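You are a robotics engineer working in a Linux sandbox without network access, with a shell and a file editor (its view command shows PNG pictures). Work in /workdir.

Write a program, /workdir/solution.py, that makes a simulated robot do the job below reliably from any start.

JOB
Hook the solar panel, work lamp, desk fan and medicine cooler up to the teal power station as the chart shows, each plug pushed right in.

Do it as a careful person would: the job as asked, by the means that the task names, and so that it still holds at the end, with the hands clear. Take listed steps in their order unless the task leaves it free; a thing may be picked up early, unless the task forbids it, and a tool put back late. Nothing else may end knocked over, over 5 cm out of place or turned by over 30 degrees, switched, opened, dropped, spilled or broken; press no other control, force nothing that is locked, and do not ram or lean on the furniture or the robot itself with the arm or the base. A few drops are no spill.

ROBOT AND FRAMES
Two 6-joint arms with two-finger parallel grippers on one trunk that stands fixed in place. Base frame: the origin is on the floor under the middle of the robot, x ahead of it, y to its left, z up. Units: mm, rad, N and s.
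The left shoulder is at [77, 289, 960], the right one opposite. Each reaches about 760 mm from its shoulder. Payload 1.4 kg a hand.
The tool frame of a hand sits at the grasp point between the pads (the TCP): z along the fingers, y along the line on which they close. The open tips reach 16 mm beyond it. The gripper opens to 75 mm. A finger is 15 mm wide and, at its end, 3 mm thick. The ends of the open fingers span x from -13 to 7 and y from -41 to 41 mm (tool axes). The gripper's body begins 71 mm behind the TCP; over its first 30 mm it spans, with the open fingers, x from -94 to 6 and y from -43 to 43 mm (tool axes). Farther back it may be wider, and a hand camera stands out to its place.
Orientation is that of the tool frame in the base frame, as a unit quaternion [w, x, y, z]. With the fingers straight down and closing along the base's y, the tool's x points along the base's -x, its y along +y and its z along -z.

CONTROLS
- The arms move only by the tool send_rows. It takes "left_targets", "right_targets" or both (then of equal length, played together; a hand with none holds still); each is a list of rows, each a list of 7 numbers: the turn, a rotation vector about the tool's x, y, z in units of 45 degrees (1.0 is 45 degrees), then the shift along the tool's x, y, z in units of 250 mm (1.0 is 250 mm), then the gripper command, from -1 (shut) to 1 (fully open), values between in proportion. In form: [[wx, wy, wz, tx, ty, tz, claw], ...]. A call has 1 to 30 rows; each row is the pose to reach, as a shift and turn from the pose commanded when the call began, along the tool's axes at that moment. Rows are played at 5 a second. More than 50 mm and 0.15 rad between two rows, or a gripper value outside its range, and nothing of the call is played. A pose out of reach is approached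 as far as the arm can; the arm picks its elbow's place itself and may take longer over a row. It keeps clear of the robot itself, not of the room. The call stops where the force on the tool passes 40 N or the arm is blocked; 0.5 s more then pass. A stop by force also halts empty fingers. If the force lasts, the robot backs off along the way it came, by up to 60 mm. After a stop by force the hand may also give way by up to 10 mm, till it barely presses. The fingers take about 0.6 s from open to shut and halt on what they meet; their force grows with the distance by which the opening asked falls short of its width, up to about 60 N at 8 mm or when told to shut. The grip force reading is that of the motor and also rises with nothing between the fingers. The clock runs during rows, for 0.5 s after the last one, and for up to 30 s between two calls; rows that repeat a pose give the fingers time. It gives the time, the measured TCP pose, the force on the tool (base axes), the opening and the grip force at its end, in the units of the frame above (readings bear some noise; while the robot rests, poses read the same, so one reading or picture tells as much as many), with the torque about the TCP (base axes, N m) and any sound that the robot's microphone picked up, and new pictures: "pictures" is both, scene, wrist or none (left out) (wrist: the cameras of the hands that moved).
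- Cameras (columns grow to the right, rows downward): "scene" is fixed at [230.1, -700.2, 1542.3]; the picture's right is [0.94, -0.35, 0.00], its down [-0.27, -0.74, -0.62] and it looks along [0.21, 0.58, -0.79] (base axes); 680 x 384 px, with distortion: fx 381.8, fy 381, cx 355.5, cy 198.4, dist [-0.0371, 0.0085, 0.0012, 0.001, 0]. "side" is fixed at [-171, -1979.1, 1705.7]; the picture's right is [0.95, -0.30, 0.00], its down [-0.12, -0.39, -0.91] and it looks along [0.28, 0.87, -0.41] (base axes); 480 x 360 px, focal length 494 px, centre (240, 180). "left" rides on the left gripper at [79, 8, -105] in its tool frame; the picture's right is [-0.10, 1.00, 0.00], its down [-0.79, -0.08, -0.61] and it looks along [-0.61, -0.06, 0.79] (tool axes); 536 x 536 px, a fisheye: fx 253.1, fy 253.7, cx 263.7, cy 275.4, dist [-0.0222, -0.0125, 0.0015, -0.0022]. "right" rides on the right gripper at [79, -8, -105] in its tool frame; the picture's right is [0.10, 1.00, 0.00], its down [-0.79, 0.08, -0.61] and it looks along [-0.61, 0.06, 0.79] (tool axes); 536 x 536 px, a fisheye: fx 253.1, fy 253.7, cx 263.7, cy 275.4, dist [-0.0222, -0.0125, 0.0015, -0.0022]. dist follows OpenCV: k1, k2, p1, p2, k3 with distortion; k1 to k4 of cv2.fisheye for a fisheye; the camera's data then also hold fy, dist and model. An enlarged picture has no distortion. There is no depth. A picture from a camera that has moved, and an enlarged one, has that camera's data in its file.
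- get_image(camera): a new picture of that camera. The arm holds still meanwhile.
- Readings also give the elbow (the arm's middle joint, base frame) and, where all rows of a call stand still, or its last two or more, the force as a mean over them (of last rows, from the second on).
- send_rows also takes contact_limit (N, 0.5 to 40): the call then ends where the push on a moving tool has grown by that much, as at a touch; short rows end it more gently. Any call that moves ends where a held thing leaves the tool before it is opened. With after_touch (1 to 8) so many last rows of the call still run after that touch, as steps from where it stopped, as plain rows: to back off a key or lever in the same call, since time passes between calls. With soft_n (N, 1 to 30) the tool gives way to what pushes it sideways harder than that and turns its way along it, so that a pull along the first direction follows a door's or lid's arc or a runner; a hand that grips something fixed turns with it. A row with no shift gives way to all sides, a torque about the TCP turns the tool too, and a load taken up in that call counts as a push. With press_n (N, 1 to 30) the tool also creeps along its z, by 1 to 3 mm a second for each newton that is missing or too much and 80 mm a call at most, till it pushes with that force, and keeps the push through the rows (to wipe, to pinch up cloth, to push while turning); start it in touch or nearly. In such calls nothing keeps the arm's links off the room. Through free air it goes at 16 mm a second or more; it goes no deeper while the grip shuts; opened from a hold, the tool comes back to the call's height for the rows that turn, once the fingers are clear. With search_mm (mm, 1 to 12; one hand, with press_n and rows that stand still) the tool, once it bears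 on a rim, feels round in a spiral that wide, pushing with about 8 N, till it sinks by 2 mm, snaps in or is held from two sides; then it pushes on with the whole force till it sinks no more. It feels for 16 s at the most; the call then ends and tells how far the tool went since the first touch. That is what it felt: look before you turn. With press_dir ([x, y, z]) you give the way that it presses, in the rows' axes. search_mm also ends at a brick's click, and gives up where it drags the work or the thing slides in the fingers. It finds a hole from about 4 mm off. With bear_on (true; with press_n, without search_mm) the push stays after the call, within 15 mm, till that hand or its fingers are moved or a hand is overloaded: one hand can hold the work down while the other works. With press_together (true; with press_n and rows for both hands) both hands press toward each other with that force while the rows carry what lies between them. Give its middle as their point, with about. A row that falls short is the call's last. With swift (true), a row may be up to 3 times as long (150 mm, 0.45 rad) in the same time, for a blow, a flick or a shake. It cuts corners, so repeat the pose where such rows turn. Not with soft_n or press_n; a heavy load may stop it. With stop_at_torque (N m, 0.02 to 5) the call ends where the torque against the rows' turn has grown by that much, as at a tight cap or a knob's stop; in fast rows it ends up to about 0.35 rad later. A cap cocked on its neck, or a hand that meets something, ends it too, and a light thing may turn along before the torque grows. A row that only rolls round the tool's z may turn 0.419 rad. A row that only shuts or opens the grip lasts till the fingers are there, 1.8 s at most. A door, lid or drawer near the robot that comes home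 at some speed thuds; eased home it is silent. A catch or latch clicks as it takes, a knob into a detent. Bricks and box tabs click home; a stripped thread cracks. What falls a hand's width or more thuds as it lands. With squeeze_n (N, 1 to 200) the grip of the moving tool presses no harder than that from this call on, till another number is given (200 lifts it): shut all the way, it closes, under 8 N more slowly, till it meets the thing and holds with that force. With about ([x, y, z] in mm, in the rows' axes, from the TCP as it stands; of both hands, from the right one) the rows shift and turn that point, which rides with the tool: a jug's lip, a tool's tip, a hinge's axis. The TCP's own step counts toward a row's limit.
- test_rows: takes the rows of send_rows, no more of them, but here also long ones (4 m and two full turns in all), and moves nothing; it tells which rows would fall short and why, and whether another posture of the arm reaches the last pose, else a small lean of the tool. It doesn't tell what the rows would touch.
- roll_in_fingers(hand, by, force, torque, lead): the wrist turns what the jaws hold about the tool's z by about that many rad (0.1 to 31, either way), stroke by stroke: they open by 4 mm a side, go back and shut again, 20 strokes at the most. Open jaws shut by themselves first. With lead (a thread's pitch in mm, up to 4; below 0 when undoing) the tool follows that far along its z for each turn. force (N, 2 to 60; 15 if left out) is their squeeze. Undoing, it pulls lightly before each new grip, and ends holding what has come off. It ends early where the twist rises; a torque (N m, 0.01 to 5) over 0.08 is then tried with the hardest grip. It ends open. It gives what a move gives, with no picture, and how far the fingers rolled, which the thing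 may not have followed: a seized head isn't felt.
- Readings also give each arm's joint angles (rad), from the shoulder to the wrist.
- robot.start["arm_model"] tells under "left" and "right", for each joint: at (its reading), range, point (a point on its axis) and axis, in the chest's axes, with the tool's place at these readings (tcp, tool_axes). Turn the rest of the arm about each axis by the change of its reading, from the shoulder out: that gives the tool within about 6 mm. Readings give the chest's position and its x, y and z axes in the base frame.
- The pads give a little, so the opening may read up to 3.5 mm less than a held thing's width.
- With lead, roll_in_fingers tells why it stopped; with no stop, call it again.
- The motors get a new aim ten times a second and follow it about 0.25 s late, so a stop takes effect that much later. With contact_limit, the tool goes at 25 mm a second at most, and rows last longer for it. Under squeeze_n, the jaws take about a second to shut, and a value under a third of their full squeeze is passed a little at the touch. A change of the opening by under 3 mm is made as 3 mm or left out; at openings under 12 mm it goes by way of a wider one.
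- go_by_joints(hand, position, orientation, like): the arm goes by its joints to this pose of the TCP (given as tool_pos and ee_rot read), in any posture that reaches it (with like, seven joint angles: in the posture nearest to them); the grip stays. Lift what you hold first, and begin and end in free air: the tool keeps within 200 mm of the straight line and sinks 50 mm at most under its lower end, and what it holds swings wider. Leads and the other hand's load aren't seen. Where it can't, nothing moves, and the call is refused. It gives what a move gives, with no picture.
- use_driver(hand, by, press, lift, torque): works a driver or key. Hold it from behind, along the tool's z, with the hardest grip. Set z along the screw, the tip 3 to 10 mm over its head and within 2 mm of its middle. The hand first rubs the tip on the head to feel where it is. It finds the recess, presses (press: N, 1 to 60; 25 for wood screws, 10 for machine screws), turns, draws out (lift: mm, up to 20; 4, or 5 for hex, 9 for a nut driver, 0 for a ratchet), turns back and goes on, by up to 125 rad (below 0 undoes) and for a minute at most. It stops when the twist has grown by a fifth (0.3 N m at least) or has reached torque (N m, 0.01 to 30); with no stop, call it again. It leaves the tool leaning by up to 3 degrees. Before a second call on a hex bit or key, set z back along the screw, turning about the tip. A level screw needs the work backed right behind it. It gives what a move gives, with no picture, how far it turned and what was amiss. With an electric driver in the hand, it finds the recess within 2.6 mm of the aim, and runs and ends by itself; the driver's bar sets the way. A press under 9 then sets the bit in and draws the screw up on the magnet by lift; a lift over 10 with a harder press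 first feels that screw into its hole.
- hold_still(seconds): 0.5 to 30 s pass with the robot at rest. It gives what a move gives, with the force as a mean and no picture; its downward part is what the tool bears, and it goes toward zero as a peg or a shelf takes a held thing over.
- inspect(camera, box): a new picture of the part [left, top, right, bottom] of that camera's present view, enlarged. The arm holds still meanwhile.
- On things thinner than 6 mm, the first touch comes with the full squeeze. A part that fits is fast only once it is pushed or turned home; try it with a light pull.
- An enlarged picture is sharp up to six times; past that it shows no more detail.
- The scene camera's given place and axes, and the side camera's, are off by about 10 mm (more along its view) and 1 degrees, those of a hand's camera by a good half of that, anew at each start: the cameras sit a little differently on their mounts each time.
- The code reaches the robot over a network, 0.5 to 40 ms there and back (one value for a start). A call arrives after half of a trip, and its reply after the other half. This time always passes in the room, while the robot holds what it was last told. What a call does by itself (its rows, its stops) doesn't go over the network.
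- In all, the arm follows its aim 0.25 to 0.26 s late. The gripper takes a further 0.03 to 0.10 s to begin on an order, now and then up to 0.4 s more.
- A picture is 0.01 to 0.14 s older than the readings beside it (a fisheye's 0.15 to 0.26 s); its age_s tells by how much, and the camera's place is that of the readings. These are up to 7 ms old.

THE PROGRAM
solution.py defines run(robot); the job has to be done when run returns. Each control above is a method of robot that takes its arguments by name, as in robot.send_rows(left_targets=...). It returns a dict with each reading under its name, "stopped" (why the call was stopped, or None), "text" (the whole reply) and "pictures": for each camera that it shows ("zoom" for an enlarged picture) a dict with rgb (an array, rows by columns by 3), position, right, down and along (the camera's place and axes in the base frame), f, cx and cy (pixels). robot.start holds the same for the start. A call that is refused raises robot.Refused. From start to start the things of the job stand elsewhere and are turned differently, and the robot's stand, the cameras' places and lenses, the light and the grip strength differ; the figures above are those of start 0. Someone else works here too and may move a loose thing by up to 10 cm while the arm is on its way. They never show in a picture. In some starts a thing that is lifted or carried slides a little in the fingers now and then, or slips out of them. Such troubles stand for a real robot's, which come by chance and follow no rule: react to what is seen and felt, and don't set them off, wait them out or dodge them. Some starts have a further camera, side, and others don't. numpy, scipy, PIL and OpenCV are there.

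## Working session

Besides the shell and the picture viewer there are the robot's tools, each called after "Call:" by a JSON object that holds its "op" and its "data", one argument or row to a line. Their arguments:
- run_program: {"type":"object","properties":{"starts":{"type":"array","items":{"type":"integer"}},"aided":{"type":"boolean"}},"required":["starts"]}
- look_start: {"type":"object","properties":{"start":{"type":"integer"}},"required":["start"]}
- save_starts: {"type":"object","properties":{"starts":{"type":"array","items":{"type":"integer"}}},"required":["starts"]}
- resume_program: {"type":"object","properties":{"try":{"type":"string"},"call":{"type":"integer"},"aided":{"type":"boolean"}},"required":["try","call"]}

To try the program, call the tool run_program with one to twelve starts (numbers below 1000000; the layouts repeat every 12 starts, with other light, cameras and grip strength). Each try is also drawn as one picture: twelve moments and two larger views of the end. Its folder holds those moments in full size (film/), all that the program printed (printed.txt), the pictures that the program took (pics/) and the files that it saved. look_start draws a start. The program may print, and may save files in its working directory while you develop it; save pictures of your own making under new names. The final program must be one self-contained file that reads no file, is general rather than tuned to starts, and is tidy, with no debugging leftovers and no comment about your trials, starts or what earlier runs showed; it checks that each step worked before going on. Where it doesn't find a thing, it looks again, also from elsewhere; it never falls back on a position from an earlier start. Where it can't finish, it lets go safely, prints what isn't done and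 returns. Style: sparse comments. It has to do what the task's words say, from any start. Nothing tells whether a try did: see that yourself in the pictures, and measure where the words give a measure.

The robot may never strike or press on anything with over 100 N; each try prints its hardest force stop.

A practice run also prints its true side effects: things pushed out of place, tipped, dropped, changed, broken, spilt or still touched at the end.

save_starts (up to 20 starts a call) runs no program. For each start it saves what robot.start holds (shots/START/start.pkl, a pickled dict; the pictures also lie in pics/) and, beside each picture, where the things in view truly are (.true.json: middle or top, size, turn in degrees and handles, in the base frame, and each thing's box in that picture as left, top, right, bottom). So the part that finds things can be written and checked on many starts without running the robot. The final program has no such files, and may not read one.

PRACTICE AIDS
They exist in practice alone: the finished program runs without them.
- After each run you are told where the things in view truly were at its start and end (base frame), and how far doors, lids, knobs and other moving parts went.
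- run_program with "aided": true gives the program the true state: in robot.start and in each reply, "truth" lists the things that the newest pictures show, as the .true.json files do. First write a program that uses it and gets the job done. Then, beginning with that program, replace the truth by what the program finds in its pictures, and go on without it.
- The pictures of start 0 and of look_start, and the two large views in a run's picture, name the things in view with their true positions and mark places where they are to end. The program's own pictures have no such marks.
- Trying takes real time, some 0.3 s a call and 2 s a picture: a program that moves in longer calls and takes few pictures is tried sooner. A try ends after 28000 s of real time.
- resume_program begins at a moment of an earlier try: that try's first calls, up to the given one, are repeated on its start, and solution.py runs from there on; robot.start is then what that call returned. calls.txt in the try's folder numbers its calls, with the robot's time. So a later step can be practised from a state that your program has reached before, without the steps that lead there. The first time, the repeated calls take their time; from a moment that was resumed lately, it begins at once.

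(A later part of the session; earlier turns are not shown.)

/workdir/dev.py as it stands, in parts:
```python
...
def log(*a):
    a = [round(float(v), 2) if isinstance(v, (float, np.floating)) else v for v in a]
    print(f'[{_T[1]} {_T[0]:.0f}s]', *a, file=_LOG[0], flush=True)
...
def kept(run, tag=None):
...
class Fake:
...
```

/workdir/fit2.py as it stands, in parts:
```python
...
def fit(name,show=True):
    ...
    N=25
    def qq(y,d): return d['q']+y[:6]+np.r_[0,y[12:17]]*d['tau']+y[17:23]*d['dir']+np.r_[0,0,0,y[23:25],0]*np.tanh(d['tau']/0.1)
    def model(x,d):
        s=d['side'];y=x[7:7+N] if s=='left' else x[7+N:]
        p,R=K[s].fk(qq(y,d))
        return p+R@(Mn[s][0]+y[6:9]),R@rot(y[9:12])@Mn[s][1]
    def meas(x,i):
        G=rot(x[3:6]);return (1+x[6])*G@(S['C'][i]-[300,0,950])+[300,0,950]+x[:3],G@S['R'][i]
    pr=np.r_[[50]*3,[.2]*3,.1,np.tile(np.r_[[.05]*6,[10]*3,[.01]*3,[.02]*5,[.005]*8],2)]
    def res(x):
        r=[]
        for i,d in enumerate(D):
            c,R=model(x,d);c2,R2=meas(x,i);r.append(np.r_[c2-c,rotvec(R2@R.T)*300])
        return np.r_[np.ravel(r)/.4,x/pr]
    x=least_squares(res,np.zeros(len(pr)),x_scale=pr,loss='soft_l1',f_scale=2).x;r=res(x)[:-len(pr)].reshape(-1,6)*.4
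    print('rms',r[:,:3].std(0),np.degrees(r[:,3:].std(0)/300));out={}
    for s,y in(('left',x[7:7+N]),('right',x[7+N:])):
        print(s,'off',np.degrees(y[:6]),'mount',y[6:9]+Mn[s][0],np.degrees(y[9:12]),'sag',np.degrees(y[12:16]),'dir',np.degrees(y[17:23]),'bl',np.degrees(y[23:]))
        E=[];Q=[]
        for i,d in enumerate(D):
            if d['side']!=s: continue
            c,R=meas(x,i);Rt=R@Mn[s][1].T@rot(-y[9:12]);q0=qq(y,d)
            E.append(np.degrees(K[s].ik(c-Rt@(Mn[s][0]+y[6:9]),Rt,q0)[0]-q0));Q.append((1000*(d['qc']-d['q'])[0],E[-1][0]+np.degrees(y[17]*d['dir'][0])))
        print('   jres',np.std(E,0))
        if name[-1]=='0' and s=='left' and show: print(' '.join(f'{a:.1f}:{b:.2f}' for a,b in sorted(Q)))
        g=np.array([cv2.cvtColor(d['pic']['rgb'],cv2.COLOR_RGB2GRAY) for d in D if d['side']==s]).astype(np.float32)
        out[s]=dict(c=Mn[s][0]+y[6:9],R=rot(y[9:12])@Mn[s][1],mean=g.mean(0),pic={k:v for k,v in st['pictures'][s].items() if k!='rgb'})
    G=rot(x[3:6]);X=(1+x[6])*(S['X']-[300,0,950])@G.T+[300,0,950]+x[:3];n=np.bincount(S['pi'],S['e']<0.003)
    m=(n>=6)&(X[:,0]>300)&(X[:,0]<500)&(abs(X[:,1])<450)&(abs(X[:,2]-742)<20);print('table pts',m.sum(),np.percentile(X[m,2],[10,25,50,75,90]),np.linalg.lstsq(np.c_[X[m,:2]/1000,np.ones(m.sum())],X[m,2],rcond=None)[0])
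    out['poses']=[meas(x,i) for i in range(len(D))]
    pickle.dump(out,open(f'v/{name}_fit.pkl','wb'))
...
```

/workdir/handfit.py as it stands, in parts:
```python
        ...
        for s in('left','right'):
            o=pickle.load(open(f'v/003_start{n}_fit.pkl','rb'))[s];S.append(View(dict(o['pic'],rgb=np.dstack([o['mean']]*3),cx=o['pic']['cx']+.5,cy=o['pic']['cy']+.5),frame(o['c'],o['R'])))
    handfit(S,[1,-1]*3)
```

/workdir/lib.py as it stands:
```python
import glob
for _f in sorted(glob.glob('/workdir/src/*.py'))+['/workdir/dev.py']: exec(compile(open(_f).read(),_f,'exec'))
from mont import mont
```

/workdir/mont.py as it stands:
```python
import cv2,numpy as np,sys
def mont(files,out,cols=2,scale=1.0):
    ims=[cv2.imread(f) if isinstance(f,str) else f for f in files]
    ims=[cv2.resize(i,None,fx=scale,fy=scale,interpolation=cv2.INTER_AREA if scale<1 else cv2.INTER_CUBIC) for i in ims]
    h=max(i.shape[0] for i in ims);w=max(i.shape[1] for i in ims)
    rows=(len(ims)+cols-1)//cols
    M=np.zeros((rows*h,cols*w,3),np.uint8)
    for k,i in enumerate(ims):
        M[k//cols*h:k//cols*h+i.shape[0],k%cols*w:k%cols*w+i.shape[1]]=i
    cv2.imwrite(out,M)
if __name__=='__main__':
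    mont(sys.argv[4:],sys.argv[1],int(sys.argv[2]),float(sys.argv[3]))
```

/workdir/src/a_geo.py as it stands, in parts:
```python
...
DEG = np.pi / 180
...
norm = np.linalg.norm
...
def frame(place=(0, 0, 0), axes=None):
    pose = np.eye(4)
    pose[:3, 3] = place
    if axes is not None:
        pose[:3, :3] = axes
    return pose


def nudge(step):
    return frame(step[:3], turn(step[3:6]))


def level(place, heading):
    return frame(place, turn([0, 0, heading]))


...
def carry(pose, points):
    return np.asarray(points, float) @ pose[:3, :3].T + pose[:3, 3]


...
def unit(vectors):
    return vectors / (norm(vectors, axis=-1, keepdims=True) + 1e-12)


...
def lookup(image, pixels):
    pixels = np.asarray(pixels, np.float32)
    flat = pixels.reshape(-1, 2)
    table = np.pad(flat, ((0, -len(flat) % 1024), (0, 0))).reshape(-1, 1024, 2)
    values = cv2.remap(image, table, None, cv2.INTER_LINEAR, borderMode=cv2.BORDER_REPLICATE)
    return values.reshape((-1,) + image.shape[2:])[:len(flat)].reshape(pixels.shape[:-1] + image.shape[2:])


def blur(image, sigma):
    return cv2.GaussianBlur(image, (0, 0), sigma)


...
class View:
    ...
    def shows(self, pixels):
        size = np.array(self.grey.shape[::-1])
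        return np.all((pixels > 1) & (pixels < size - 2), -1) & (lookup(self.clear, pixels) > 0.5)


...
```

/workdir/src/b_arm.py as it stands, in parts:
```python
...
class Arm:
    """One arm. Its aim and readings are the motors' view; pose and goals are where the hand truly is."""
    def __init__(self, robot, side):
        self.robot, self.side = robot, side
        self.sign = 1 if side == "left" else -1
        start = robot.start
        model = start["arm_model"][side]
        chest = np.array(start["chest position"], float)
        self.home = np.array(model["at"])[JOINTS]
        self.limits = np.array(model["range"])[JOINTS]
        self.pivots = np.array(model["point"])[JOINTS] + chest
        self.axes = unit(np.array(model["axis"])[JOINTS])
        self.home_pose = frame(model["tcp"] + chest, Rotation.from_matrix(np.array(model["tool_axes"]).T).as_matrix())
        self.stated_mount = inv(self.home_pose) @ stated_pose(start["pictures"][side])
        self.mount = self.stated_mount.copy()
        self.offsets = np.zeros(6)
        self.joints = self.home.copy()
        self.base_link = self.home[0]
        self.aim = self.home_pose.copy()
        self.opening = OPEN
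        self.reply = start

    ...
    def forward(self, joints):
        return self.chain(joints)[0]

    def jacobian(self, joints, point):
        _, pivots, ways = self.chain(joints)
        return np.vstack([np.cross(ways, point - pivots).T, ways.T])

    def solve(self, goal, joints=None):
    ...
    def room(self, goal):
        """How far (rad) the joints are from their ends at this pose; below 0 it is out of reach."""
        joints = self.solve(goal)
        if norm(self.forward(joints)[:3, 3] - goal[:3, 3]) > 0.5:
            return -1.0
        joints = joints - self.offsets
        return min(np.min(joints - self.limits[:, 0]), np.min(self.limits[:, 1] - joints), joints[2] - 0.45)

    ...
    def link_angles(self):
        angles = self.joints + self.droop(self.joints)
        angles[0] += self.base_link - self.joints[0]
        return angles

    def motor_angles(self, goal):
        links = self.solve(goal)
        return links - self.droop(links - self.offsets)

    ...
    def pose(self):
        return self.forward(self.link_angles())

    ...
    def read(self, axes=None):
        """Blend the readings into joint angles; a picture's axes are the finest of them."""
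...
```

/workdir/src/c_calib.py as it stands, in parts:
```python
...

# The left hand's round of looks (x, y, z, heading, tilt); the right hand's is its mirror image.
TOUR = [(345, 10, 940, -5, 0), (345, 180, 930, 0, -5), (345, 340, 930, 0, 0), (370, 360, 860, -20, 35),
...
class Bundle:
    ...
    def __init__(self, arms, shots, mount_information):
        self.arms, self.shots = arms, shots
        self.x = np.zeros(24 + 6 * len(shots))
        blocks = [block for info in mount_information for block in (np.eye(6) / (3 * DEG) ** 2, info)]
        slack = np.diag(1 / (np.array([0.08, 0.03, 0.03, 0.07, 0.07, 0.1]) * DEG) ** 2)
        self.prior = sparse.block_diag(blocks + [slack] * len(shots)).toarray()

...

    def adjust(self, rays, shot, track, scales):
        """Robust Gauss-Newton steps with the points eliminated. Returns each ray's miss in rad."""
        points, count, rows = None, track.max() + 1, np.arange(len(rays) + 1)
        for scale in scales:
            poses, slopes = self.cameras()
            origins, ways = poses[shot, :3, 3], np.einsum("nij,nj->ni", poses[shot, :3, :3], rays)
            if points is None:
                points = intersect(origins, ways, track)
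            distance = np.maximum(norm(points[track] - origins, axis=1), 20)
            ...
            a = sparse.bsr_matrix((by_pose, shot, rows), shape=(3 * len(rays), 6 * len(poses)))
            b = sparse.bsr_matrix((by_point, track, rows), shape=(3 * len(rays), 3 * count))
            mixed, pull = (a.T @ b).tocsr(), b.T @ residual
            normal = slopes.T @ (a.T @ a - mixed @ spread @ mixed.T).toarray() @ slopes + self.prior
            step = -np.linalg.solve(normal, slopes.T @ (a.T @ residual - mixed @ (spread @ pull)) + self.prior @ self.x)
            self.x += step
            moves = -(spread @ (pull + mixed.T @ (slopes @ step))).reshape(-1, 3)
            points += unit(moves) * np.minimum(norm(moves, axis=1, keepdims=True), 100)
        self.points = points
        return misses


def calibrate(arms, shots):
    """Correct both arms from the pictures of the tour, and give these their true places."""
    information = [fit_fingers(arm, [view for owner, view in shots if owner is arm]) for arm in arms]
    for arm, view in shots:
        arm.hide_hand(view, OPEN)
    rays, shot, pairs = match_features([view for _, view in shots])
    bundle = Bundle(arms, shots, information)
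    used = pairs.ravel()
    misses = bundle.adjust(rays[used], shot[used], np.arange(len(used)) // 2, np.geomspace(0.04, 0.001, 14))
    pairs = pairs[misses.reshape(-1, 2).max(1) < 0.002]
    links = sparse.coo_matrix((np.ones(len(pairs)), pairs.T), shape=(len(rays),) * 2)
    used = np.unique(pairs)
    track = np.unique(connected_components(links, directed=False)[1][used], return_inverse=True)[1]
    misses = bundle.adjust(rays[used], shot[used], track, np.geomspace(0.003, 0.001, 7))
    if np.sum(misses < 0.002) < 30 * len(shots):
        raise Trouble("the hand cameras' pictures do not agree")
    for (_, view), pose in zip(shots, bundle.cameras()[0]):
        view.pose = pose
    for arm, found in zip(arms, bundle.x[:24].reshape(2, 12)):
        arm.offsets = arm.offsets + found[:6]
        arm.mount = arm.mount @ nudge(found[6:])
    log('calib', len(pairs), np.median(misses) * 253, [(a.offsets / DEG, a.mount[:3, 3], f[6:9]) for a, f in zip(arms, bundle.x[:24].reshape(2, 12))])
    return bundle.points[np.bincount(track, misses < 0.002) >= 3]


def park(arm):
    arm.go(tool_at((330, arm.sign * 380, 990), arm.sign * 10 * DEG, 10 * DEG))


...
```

View /workdir/v/a.png

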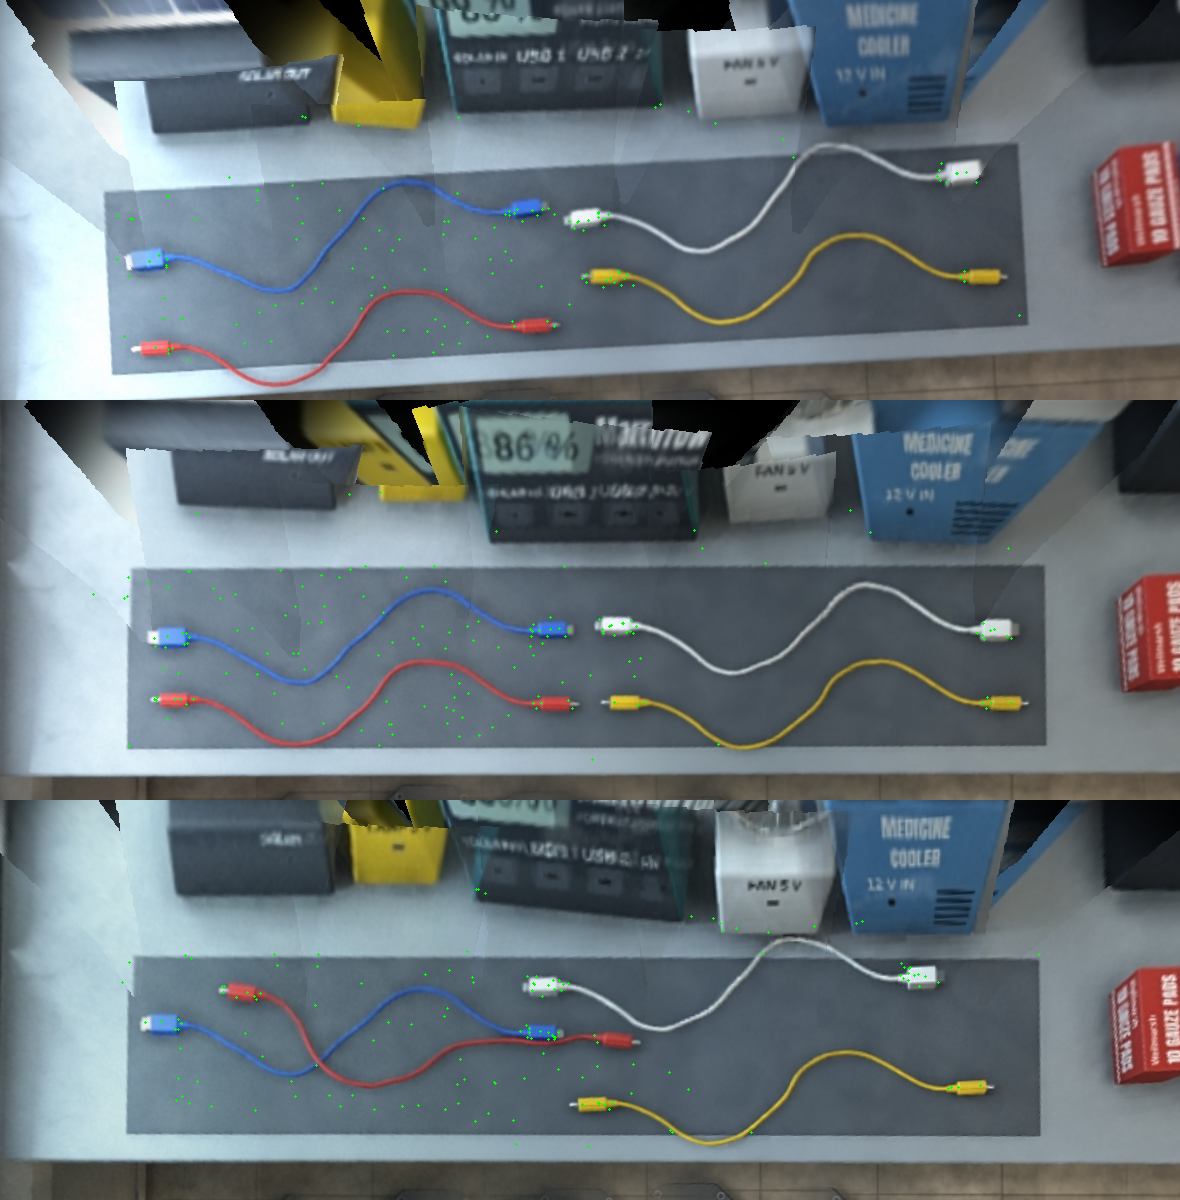

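```bash
cd /workdir; python3 - <<'E'
s=open('fit2.py').read()
s=s.replace('N=25','N=28').replace("return p+R@(Mn[s][0]+y[6:9]),R@rot","return y[25:28]+p+R@(Mn[s][0]+y[6:9]),R@rot").replace('[.005]*8]','[.005]*8,[25]*3]').replace("np.degrees(y[23:]))","np.degrees(y[23:25]),'base',y[25:])").replace("K[s].ik(c-Rt@(Mn[s][0]+y[6:9])","K[s].ik(c-y[25:]-Rt@(Mn[s][0]+y[6:9])").replace("and show","and 0")
open('fit2.py','w').write(s)
E
python3 fit2.py 003_start0 003_start1 003_start2; sed -i "s/,cx=o\['pic'\]\['cx'\]+.5,cy=o\['pic'\]\['cy'\]+.5//" handfit.py; python3 handfit.py | tail -13
```

```text
003_start0 ik vs read [0.71 0.82 0.93 0.78 0.83 0.9 ]
rms [0.42 0.49 0.49] [0.1  0.08 0.08]
left off [-1.6  -0.54  0.51  7.95 -1.16  0.62] mount [  78.88   15.66 -105.26] [-0.01 -0.78 -0.07] sag [0.08 0.01 0.41 1.08] dir [-0.17 -0.1  -0.03 -0.02 -0.01 -0.07] bl [0.09 0.16] base [15.22  1.23 -4.59]
   jres [0.11 0.17 0.21 0.16 0.15 0.13]
right off [ 0.62 -0.17  0.03 -0.76 -0.57  2.87] mount [  78.46  -11.16 -107.47] [-0.14 -0.07  0.12] sag [0.07 0.03 0.29 0.37] dir [-0.15 -0.05 -0.   -0.01 -0.05 -0.03] bl [0.16 0.1 ] base [-12.74  -3.62   3.92]
   jres [0.07 0.08 0.11 0.09 0.05 0.1 ]
table pts 274 [740.62 741.86 744.83 750.27 752.17] [-24.8   -8.15 755.86]
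003_start1 ik vs read [0.79 0.79 1.01 0.85 0.85 0.8 ]
rms [0.39 0.45 0.33] [0.07 0.06 0.06]
left off [ 0.13  0.66 -0.12  2.83 -0.51  0.17] mount [  71.57    8.25 -107.97] [-0.03 -0.5  -0.01] sag [0.01 0.02 0.22 0.64] dir [-0.16 -0.06 -0.03 -0.02 -0.04 -0.06] bl [0.14 0.16] base [ 2.37 -1.15 -1.58]
   jres [0.09 0.09 0.15 0.14 0.08 0.07]
right off [ 0.2   0.3   0.13  2.05  1.27 -3.08] mount [  86.96   -3.6  -116.9 ] [-0.03 -0.09 -0.15] sag [0.05 0.02 0.33 0.31] dir [-0.17 -0.05 -0.03 -0.03 -0.04 -0.03] bl [0.19 0.11] base [-0.36  1.75  0.08]
   jres [0.08 0.08 0.1  0.1  0.07 0.1 ]
table pts 281 [737.32 739.06 741.96 747.74 749.88] [-22.14  -8.01 752.17]
003_start2 ik vs read [0.71 0.99 1.1  1.04 0.77 0.79]
rms [0.34 0.37 0.29] [0.04 0.04 0.08]
left off [ 0.11  0.88  0.16 -1.47  0.72 -0.28] mount [  88.5     6.1  -115.46] [-0.18 -0.84  0.03] sag [0.02 0.02 0.17 0.48] dir [-0.16 -0.02 -0.02 -0.02 -0.06 -0.05] bl [0.18 0.13] base [-0.61 -0.28  1.66]
   jres [0.08 0.08 0.11 0.1  0.06 0.12]
right off [-0.26  0.43  0.23 -0.93 -0.93  1.52] mount [  78.95   -7.08 -103.44] [ 0.45 -0.26  0.05] sag [ 0.05 -0.01  0.29  0.31] dir [-0.15 -0.04 -0.04 -0.02 -0.06 -0.03] bl [0.14 0.11] base [ 1.46 -0.15 -1.12]
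   jres [0.07 0.06 0.1  0.11 0.05 0.09]
table pts 276 [734.82 736.68 738.58 743.33 746.21] [ -5.99  -4.26 742.59]
array([[  7.69,  60.06, -54.46],
       [  7.2 ,  43.87, -14.92],
       [  6.31,  39.58,  13.08],
       [  5.22,  37.5 ,  13.82],
       [ -7.94,  37.5 ,  13.89],
       [-38.32,  37.51, -31.9 ],
       [  7.63,  57.02, -47.66]])
[[-1.07  0.55 -0.78 -0.16  0.27  0.27]
 [-0.01  0.39  0.31  0.02 -0.12  0.09]
 [-1.41 -0.53  0.05 -0.1   0.29 -0.07]
 [-0.41  0.34  0.22  0.19 -0.13 -0.18]
 [-0.71 -0.07  0.27  0.07  0.04  0.07]
 [ 0.02 -0.17 -0.09  0.06 -0.12 -0.09]]
```

```bash
cd /workdir; python3 - <<'E'
s=open('src/b_arm.py').read()
s=s.replace("""        self.offsets = np.zeros(6)
""","""        self.offsets = np.zeros(6)
        self.shift = np.zeros(3)
""")
s=s.replace("""        joints = self.solve(goal)
        if norm(self.forward(joints)[:3, 3] - goal[:3, 3]) > 0.5:""","""        goal = frame(-self.shift) @ goal
        joints = self.solve(goal)
        if norm(self.forward(joints)[:3, 3] - goal[:3, 3]) > 0.5:""")
s=s.replace("links = self.solve(goal)\n","links = self.solve(frame(-self.shift) @ goal)\n").replace("return self.forward(self.link_angles())","return frame(self.shift) @ self.forward(self.link_angles())")
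open('src/b_arm.py','w').write(s)
s=open('src/c_calib.py').read()
a=s.index("        self.x = np.zeros(24");b=s.index("    def adjust")
s=s[:a]+'''        self.x = np.zeros(30 + 6 * len(shots))  # per arm: joints, mount, shift; per picture: the joints' play
        blocks = []
        for arm, information in zip(arms, mount_information):
            at_tool = np.c_[arm.jacobian(arm.home, arm.home_pose[:3, 3])[:3], np.zeros((3, 6)), np.eye(3)] / 6
            own = sparse.block_diag([np.eye(6) / (3 * DEG) ** 2, information, np.eye(3) / 40 ** 2]).toarray()
            blocks.append(own + at_tool.T @ at_tool)
        play = np.diag(1 / (np.array([0.08, 0.03, 0.03, 0.07, 0.07, 0.1]) * DEG) ** 2)
        self.prior = sparse.block_diag(blocks + [play] * len(shots)).toarray()

    def cameras(self):
        """Each picture's pose, and how these change with the unknowns."""
        poses, slopes = [], np.zeros((6 * len(self.shots), len(self.x)))
        for i, (arm, view) in enumerate(self.shots):
            a, s, rows = 15 * self.arms.index(arm), 30 + 6 * i, slopes[6 * i:6 * i + 6]
            links = view.links + self.x[a:a + 6] + self.x[s:s + 6]
            pose = arm.forward(links) @ arm.mount @ nudge(self.x[a + 6:a + 12])
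            rows[:, a:a + 6] = rows[:, s:s + 6] = arm.jacobian(links, pose[:3, 3])
            rows[:3, a + 6:a + 9] = rows[3:, a + 9:a + 12] = pose[:3, :3]
            rows[:3, a + 12:a + 15] = np.eye(3)
            poses.append(frame(self.x[a + 12:a + 15]) @ pose)
        return np.array(poses), slopes

'''+s[b:]
a=s.index("    for arm, found in zip(arms, bundle.x[:24]");b=s.index("def park")
s=s[:a]+'''    rise = frame([0, 0, CORD_Z - height_of_leads([view for _, view in shots])])
    for _, view in shots:
        view.pose = rise @ view.pose
    for arm, found in zip(arms, bundle.x[:30].reshape(2, 15)):
        arm.offsets, arm.mount, arm.shift = found[:6], arm.mount @ nudge(found[6:12]), carry(rise, found[12:])
    log('calib', len(pairs), np.median(misses) * 253, rise[2, 3], [(a.offsets / DEG, a.mount[:3, 3], a.shift) for a in arms])


'''+s[b:]
s=s.replace('''def calibrate(''','''def height_of_leads(views):
    """The height at which the pictures from above lie on each other best."""
    def agreement(z):
        grid = np.mgrid[280:470:1.5, -500:400:1.5, z:z + 1].transpose(1, 2, 3, 0)[:, :, 0]
        layers = []
        for view in views:
            pixels = view.pixels(grid)
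            grey = np.log(lookup(view.rgb, pixels).max(2) + 10)
            steep = unit(view.pose[:3, 3] - grid)[..., 2] > 0.65
            layers.append((blur(grey, 1) - blur(grey, 3)) * view.shows(pixels) * steep)
        return np.sum(np.sum(layers, 0) ** 2) - np.sum(np.square(layers))

    views = [view for view in views if view.pose[2, 2] < -0.7]
    z = CORD_Z
    for step, count in ((4.0, 5), (1.5, 2)):
        heights = z + step * np.arange(-count, count + 1)
        scores = [agreement(height) for height in heights]
        k = int(np.argmax(scores[1:-1]))
        curve = np.polyfit(heights[k:k + 3] - z, scores[k:k + 3], 2)
        z -= curve[1] / curve[0] / 2
    return z


def calibrate(''')
s=s.replace("        self.points = points\n","")
s=s.replace("# The left hand's round","MAT_Z = 742.0  # the calibration ties the frame to the mat at this height\nCORD_Z = MAT_Z + 2.5\n# The left hand's round")
open('src/c_calib.py','w').write(s)
E
cat > t1.py <<'E'
from lib import *
ims=[]
for run in('005_start0','005_start1','005_start2'):
    st=kept(run,'start')[0]['start'];arms=[Arm(Fake(st),s) for s in('left','right')]
    shots=[(arms[d['side']=='right'],d['view']) for d in kept(run,'tour')]
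    t=time.time();calibrate(arms,shots);V=[v for a,v in shots];print(time.time()-t,[round(height_of_leads(V[i:i+2]),1) for i in(1,0,12,13)],round(height_of_leads([V[0],V[12]]),1))
    for t in st['truth']:
        if 'plug' not in t['name']: continue
        T=level(t['centre'],(t['yaw']+90)*DEG);G=carry(T,np.mgrid[-35:35:.33,-20:20:.33,0:1].transpose(2,1,3,0)[:,:,0])
        v=max([v for v in V if v.pose[2,2]<-.7],key=lambda v:unit(v.pose[:3,3]-T[:3,3])[2])
        im=lookup(v.rgb,v.pixels(G))[...,::-1].astype(np.uint8).copy();h=t['size'][2]/2*3;w=t['size'][0]/2*3
        cv2.rectangle(im,(int(106-h),int(60.6-w)),(int(106+h),int(60.6+w)),(0,255,0));ims.append(im)
mont(ims,'v/a.png',8)
E
python3 t1.py | cut -c1-330
```

```text
[0 0s] calib 3876 0.17 0.44 [(array([-1.36, -0.23,  0.16,  7.89, -1.11,  1.35]), array([  78.21,   17.1 , -106.22]), array([ 27.68, -10.59,  -7.1 ])), (array([ 0.36,  0.04, -0.08, -0.78, -0.62,  2.8 ]), array([  78.19,  -11.09, -107.77]), array([ -2.27, -14.81,   2.63]))]
5.687690734863281 [np.float64(743.2), np.float64(745.4), np.float64(744.4), np.float64(744.5)] 743.2
[0 0s] calib 4258 0.16 1.88 [(array([ 0.42,  0.14, -0.17,  2.77, -0.33,  0.18]), array([  71.76,    8.35, -107.9 ]), array([11.36,  1.7 ,  0.15])), (array([-0.13,  0.33, -0.11,  2.05,  1.25, -2.71]), array([  86.76,   -4.43, -116.82]), array([4.25, 5.15, 2.39]))]
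5.954878330230713 [np.float64(744.3), np.float64(745.4), np.float64(744.0), np.float64(744.8)] 742.9
[0 0s] calib 4451 0.16 2.18 [(array([ 0.01,  0.57, -0.13, -1.32,  0.82, -0.08]), array([  88.54,    6.38, -115.44]), array([-6.11, -1.85,  5.97])), (array([-0.14,  0.49, -0.13, -0.97, -0.96,  1.7 ]), array([  79.23,   -7.15, -103.45]), array([-3.15, -2.32,  4.16]))]
5.936792612075806 [np.float64(745.6), np.float64(745.5), np.float64(743.6), np.float64(744.3)] 741.1
```

View /workdir/v/a.png

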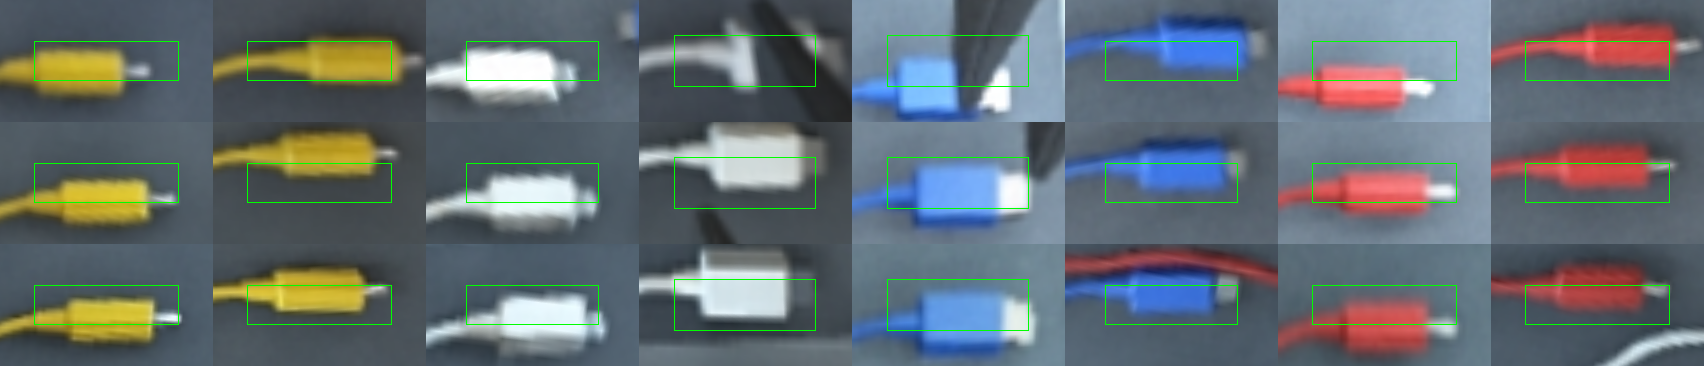

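```bash
cd /workdir
cat > t1.py <<'E'
from lib import *
ims=[]
for run in('005_start0','005_start2'):
    for d in kept(run,'frontz'):
        v=d['view'];ims.append((v.rgb*(.5+.5*v.clear[...,None]))[::-1,::-1,::-1].astype(np.uint8)[100:400])
mont(ims,'v/a.png',3)
E
python3 t1.py | cut -c1-330
```

```text
(no output)
```

View /workdir/v/a.png

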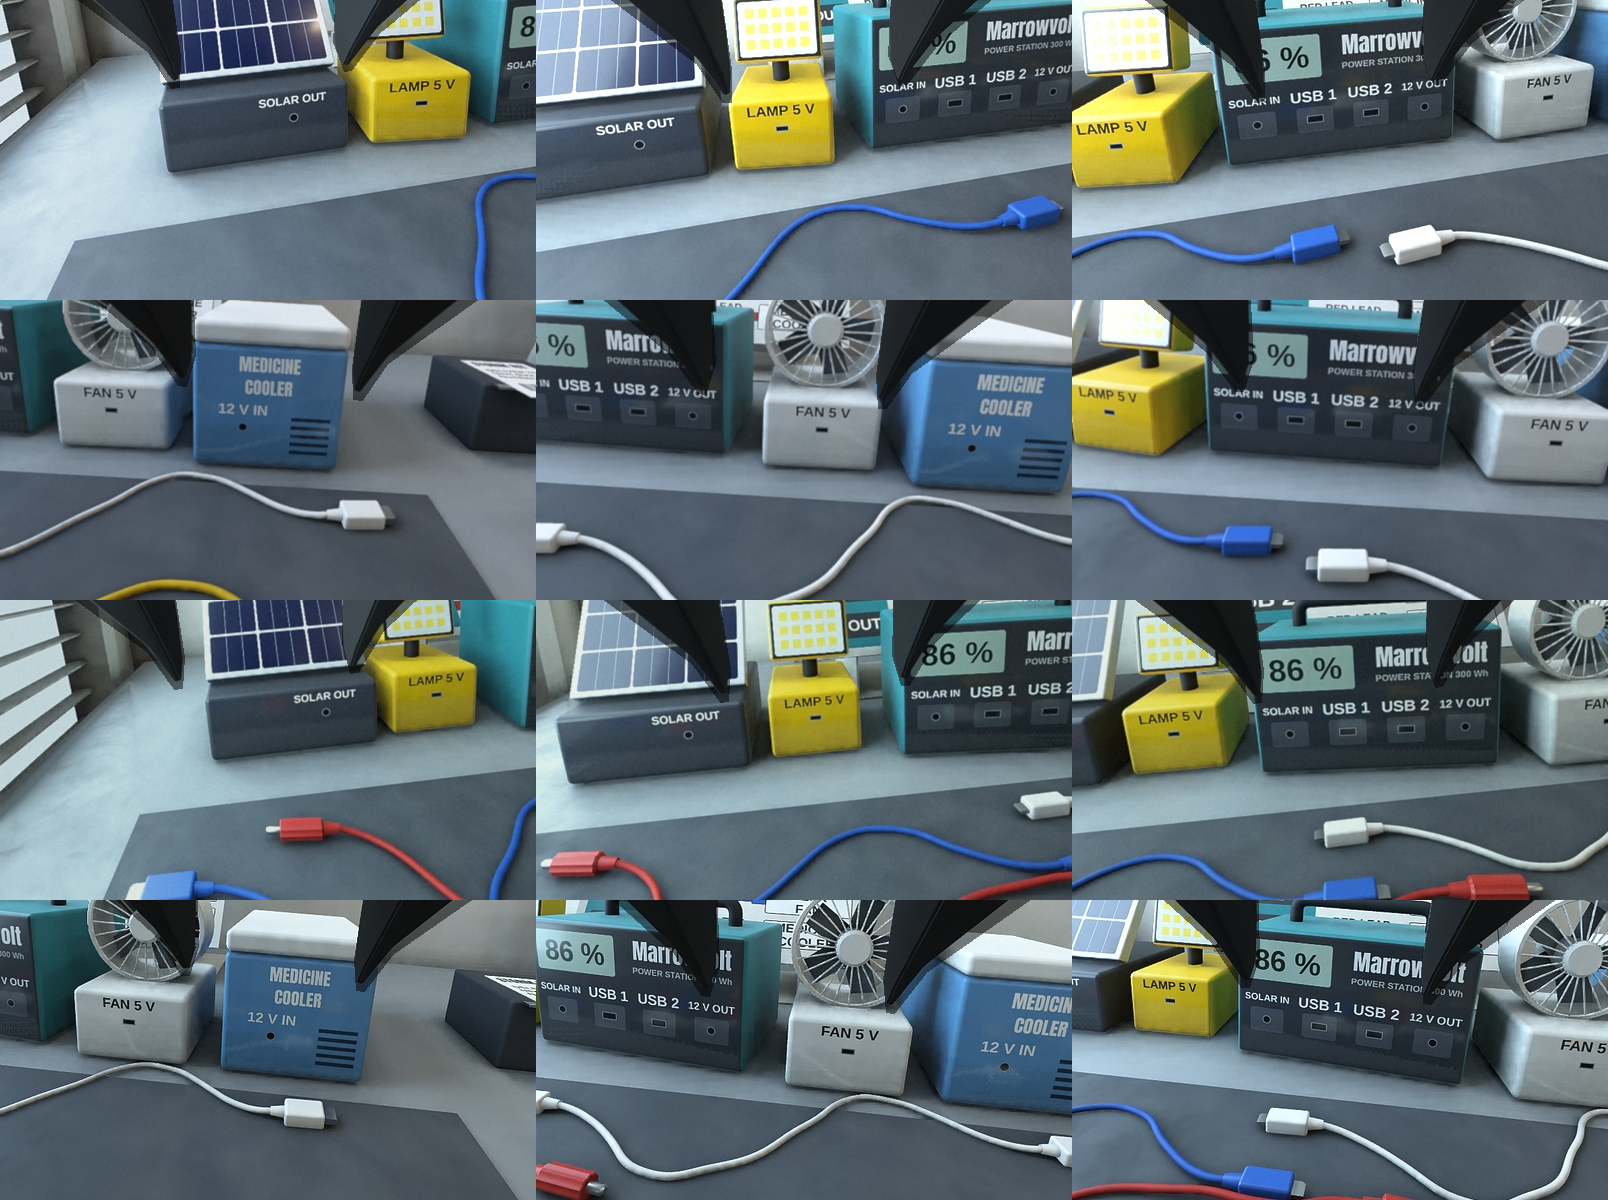

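```bash
cd /workdir && ls && cat src/a_geo.py
```

```text
base0.py
dev.py
fit1.py
fit2.py
handfit.py
kin.py
lib.py
mont.py
pics
prj.py
runs
sfm.py
shots
solution.py
src
start0
t1.py
v
"""Hooks four devices up to the power station. Lengths in mm, poses as 4x4 matrices in the base frame."""
import cv2
import numpy as np
from scipy import ndimage, sparse
from scipy.optimize import least_squares
from scipy.sparse.csgraph import connected_components
from scipy.spatial.transform import Rotation

DEG = np.pi / 180
inv = np.linalg.inv
norm = np.linalg.norm


class Trouble(Exception):
    """A step did not work."""


# ---------------------------------------------------------------- geometry

def turn(vector):
    angle = norm(vector)
    if angle < 1e-12:
        return np.eye(3)
    x, y, z = np.asarray(vector) / angle
    k = np.array([[0, -z, y], [z, 0, -x], [-y, x, 0]])
    return np.eye(3) + np.sin(angle) * k + (1 - np.cos(angle)) * k @ k


def turn_of(matrix):
    return Rotation.from_matrix(matrix[:3, :3]).as_rotvec()


def frame(place=(0, 0, 0), axes=None):
    pose = np.eye(4)
    pose[:3, 3] = place
    if axes is not None:
        pose[:3, :3] = axes
    return pose


def nudge(step):
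    return frame(step[:3], turn(step[3:6]))


def level(place, heading):
    return frame(place, turn([0, 0, heading]))


def heading_of(pose):
    return np.arctan2(-pose[0, 1], pose[1, 1])


def wrap(angle):
    return (angle + np.pi) % (2 * np.pi) - np.pi


def carry(pose, points):
    return np.asarray(points, float) @ pose[:3, :3].T + pose[:3, 3]


def gap_between(goal, pose):
    """Shift and turn, in base axes, from pose to goal."""
    return np.r_[goal[:3, 3] - pose[:3, 3], turn_of(goal[:3, :3] @ pose[:3, :3].T)]


def unit(vectors):
    return vectors / (norm(vectors, axis=-1, keepdims=True) + 1e-12)


def tool_at(place, heading, tilt):
    """Fingers down, then leaned so that they point along the heading by tilt."""
    return level(place, heading) @ frame(axes=turn([0, np.pi - tilt, 0]))


def along(corners, spacing, trim=0.0):
    """Points on a polyline, and its direction at each."""
    points, ways = [], []
    corners = np.asarray(corners, float)
    for a, b in zip(corners, corners[1:]):
        length = norm(b - a)
        for s in np.linspace(trim, length - trim, max(2, int((length - 2 * trim) / spacing) + 1)):
            points.append(a + (b - a) * s / length)
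            ways.append((b - a) / length)
    return np.array(points), np.array(ways)


# ---------------------------------------------------------------- pictures

def lookup(image, pixels):
    pixels = np.asarray(pixels, np.float32)
    flat = pixels.reshape(-1, 2)
    table = np.pad(flat, ((0, -len(flat) % 1024), (0, 0))).reshape(-1, 1024, 2)
    values = cv2.remap(image, table, None, cv2.INTER_LINEAR, borderMode=cv2.BORDER_REPLICATE)
    return values.reshape((-1,) + image.shape[2:])[:len(flat)].reshape(pixels.shape[:-1] + image.shape[2:])


def blur(image, sigma):
    return cv2.GaussianBlur(image, (0, 0), sigma)


def stated_pose(picture):
    axes = np.array([picture["right"], picture["down"], picture["along"]]).T
    return frame(picture["position"], Rotation.from_matrix(axes).as_matrix())


class View:
    """A picture from a hand camera, with its lens and its place."""

    def __init__(self, picture, pose):
        self.rgb = np.asarray(picture["rgb"], np.float32)
        self.grey = self.rgb.mean(2)
        self.focal = np.array([picture["f"], picture.get("fy", picture["f"])])
        self.centre = np.array([picture["cx"], picture["cy"]]) - 0.5
        self.bend = np.r_[1, picture["dist"]][::-1] if picture.get("model") == "fisheye" else None
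        self.pose = pose
        self.clear = np.ones(self.grey.shape, np.float32)

    def pixels(self, points, pose=None):
        local = carry(inv(self.pose if pose is None else pose), points)
        if self.bend is None:
            scale = 1 / np.maximum(local[..., 2], 1e-3)
        else:
            radius = np.hypot(local[..., 0], local[..., 1]) + 1e-9
            angle = np.minimum(np.arctan2(radius, local[..., 2]), 1.5)
            scale = angle * np.polyval(self.bend, angle ** 2) / radius
        return self.centre + self.focal * local[..., :2] * scale[..., None]

    def rays(self, pixels):
        """Unit vectors in the camera's axes."""
        flat = (np.asarray(pixels, float) - self.centre) / self.focal
        radius = norm(flat, axis=-1, keepdims=True) + 1e-12
        angle = np.arctan(radius)
        if self.bend is not None:
            for _ in range(10):
                angle = np.minimum(radius / np.polyval(self.bend, angle ** 2), 1.4)
        return np.concatenate([flat / radius * np.sin(angle), np.cos(angle)], -1)

    def shows(self, pixels):
        size = np.array(self.grey.shape[::-1])
        return np.all((pixels > 1) & (pixels < size - 2), -1) & (lookup(self.clear, pixels) > 0.5)


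def normals_of(pixels, ahead):
    return unit(ahead - pixels)[..., ::-1] * [1, -1]


def find_edges(image, pixels, normals, reach, sign=0):
    """How far along each normal the nearest strong edge lies, and its strength."""
    steps = np.arange(-reach - 1, reach + 1.01, 0.5)
    profile = lookup(image, pixels[:, None] + steps[:, None] * normals[:, None])
    slope = profile[:, 2:] - profile[:, :-2]
    if slope.ndim == 3:
        slope = norm(slope, axis=2)
    else:
        slope = np.maximum(slope * sign, 0) if sign else np.abs(slope)
    steps = steps[1:-1]
    best = (slope * np.exp(-0.7 * (steps / reach) ** 2))[:, 1:-1].argmax(1) + 1
    a, b, c = (slope[np.arange(len(best)), best + k] for k in (-1, 0, 1))
    fine = np.clip((a - c) / np.minimum(a - 2 * b + c, -1e-6) / 2, -1, 1)
    return steps[best] + 0.5 * fine, b
```

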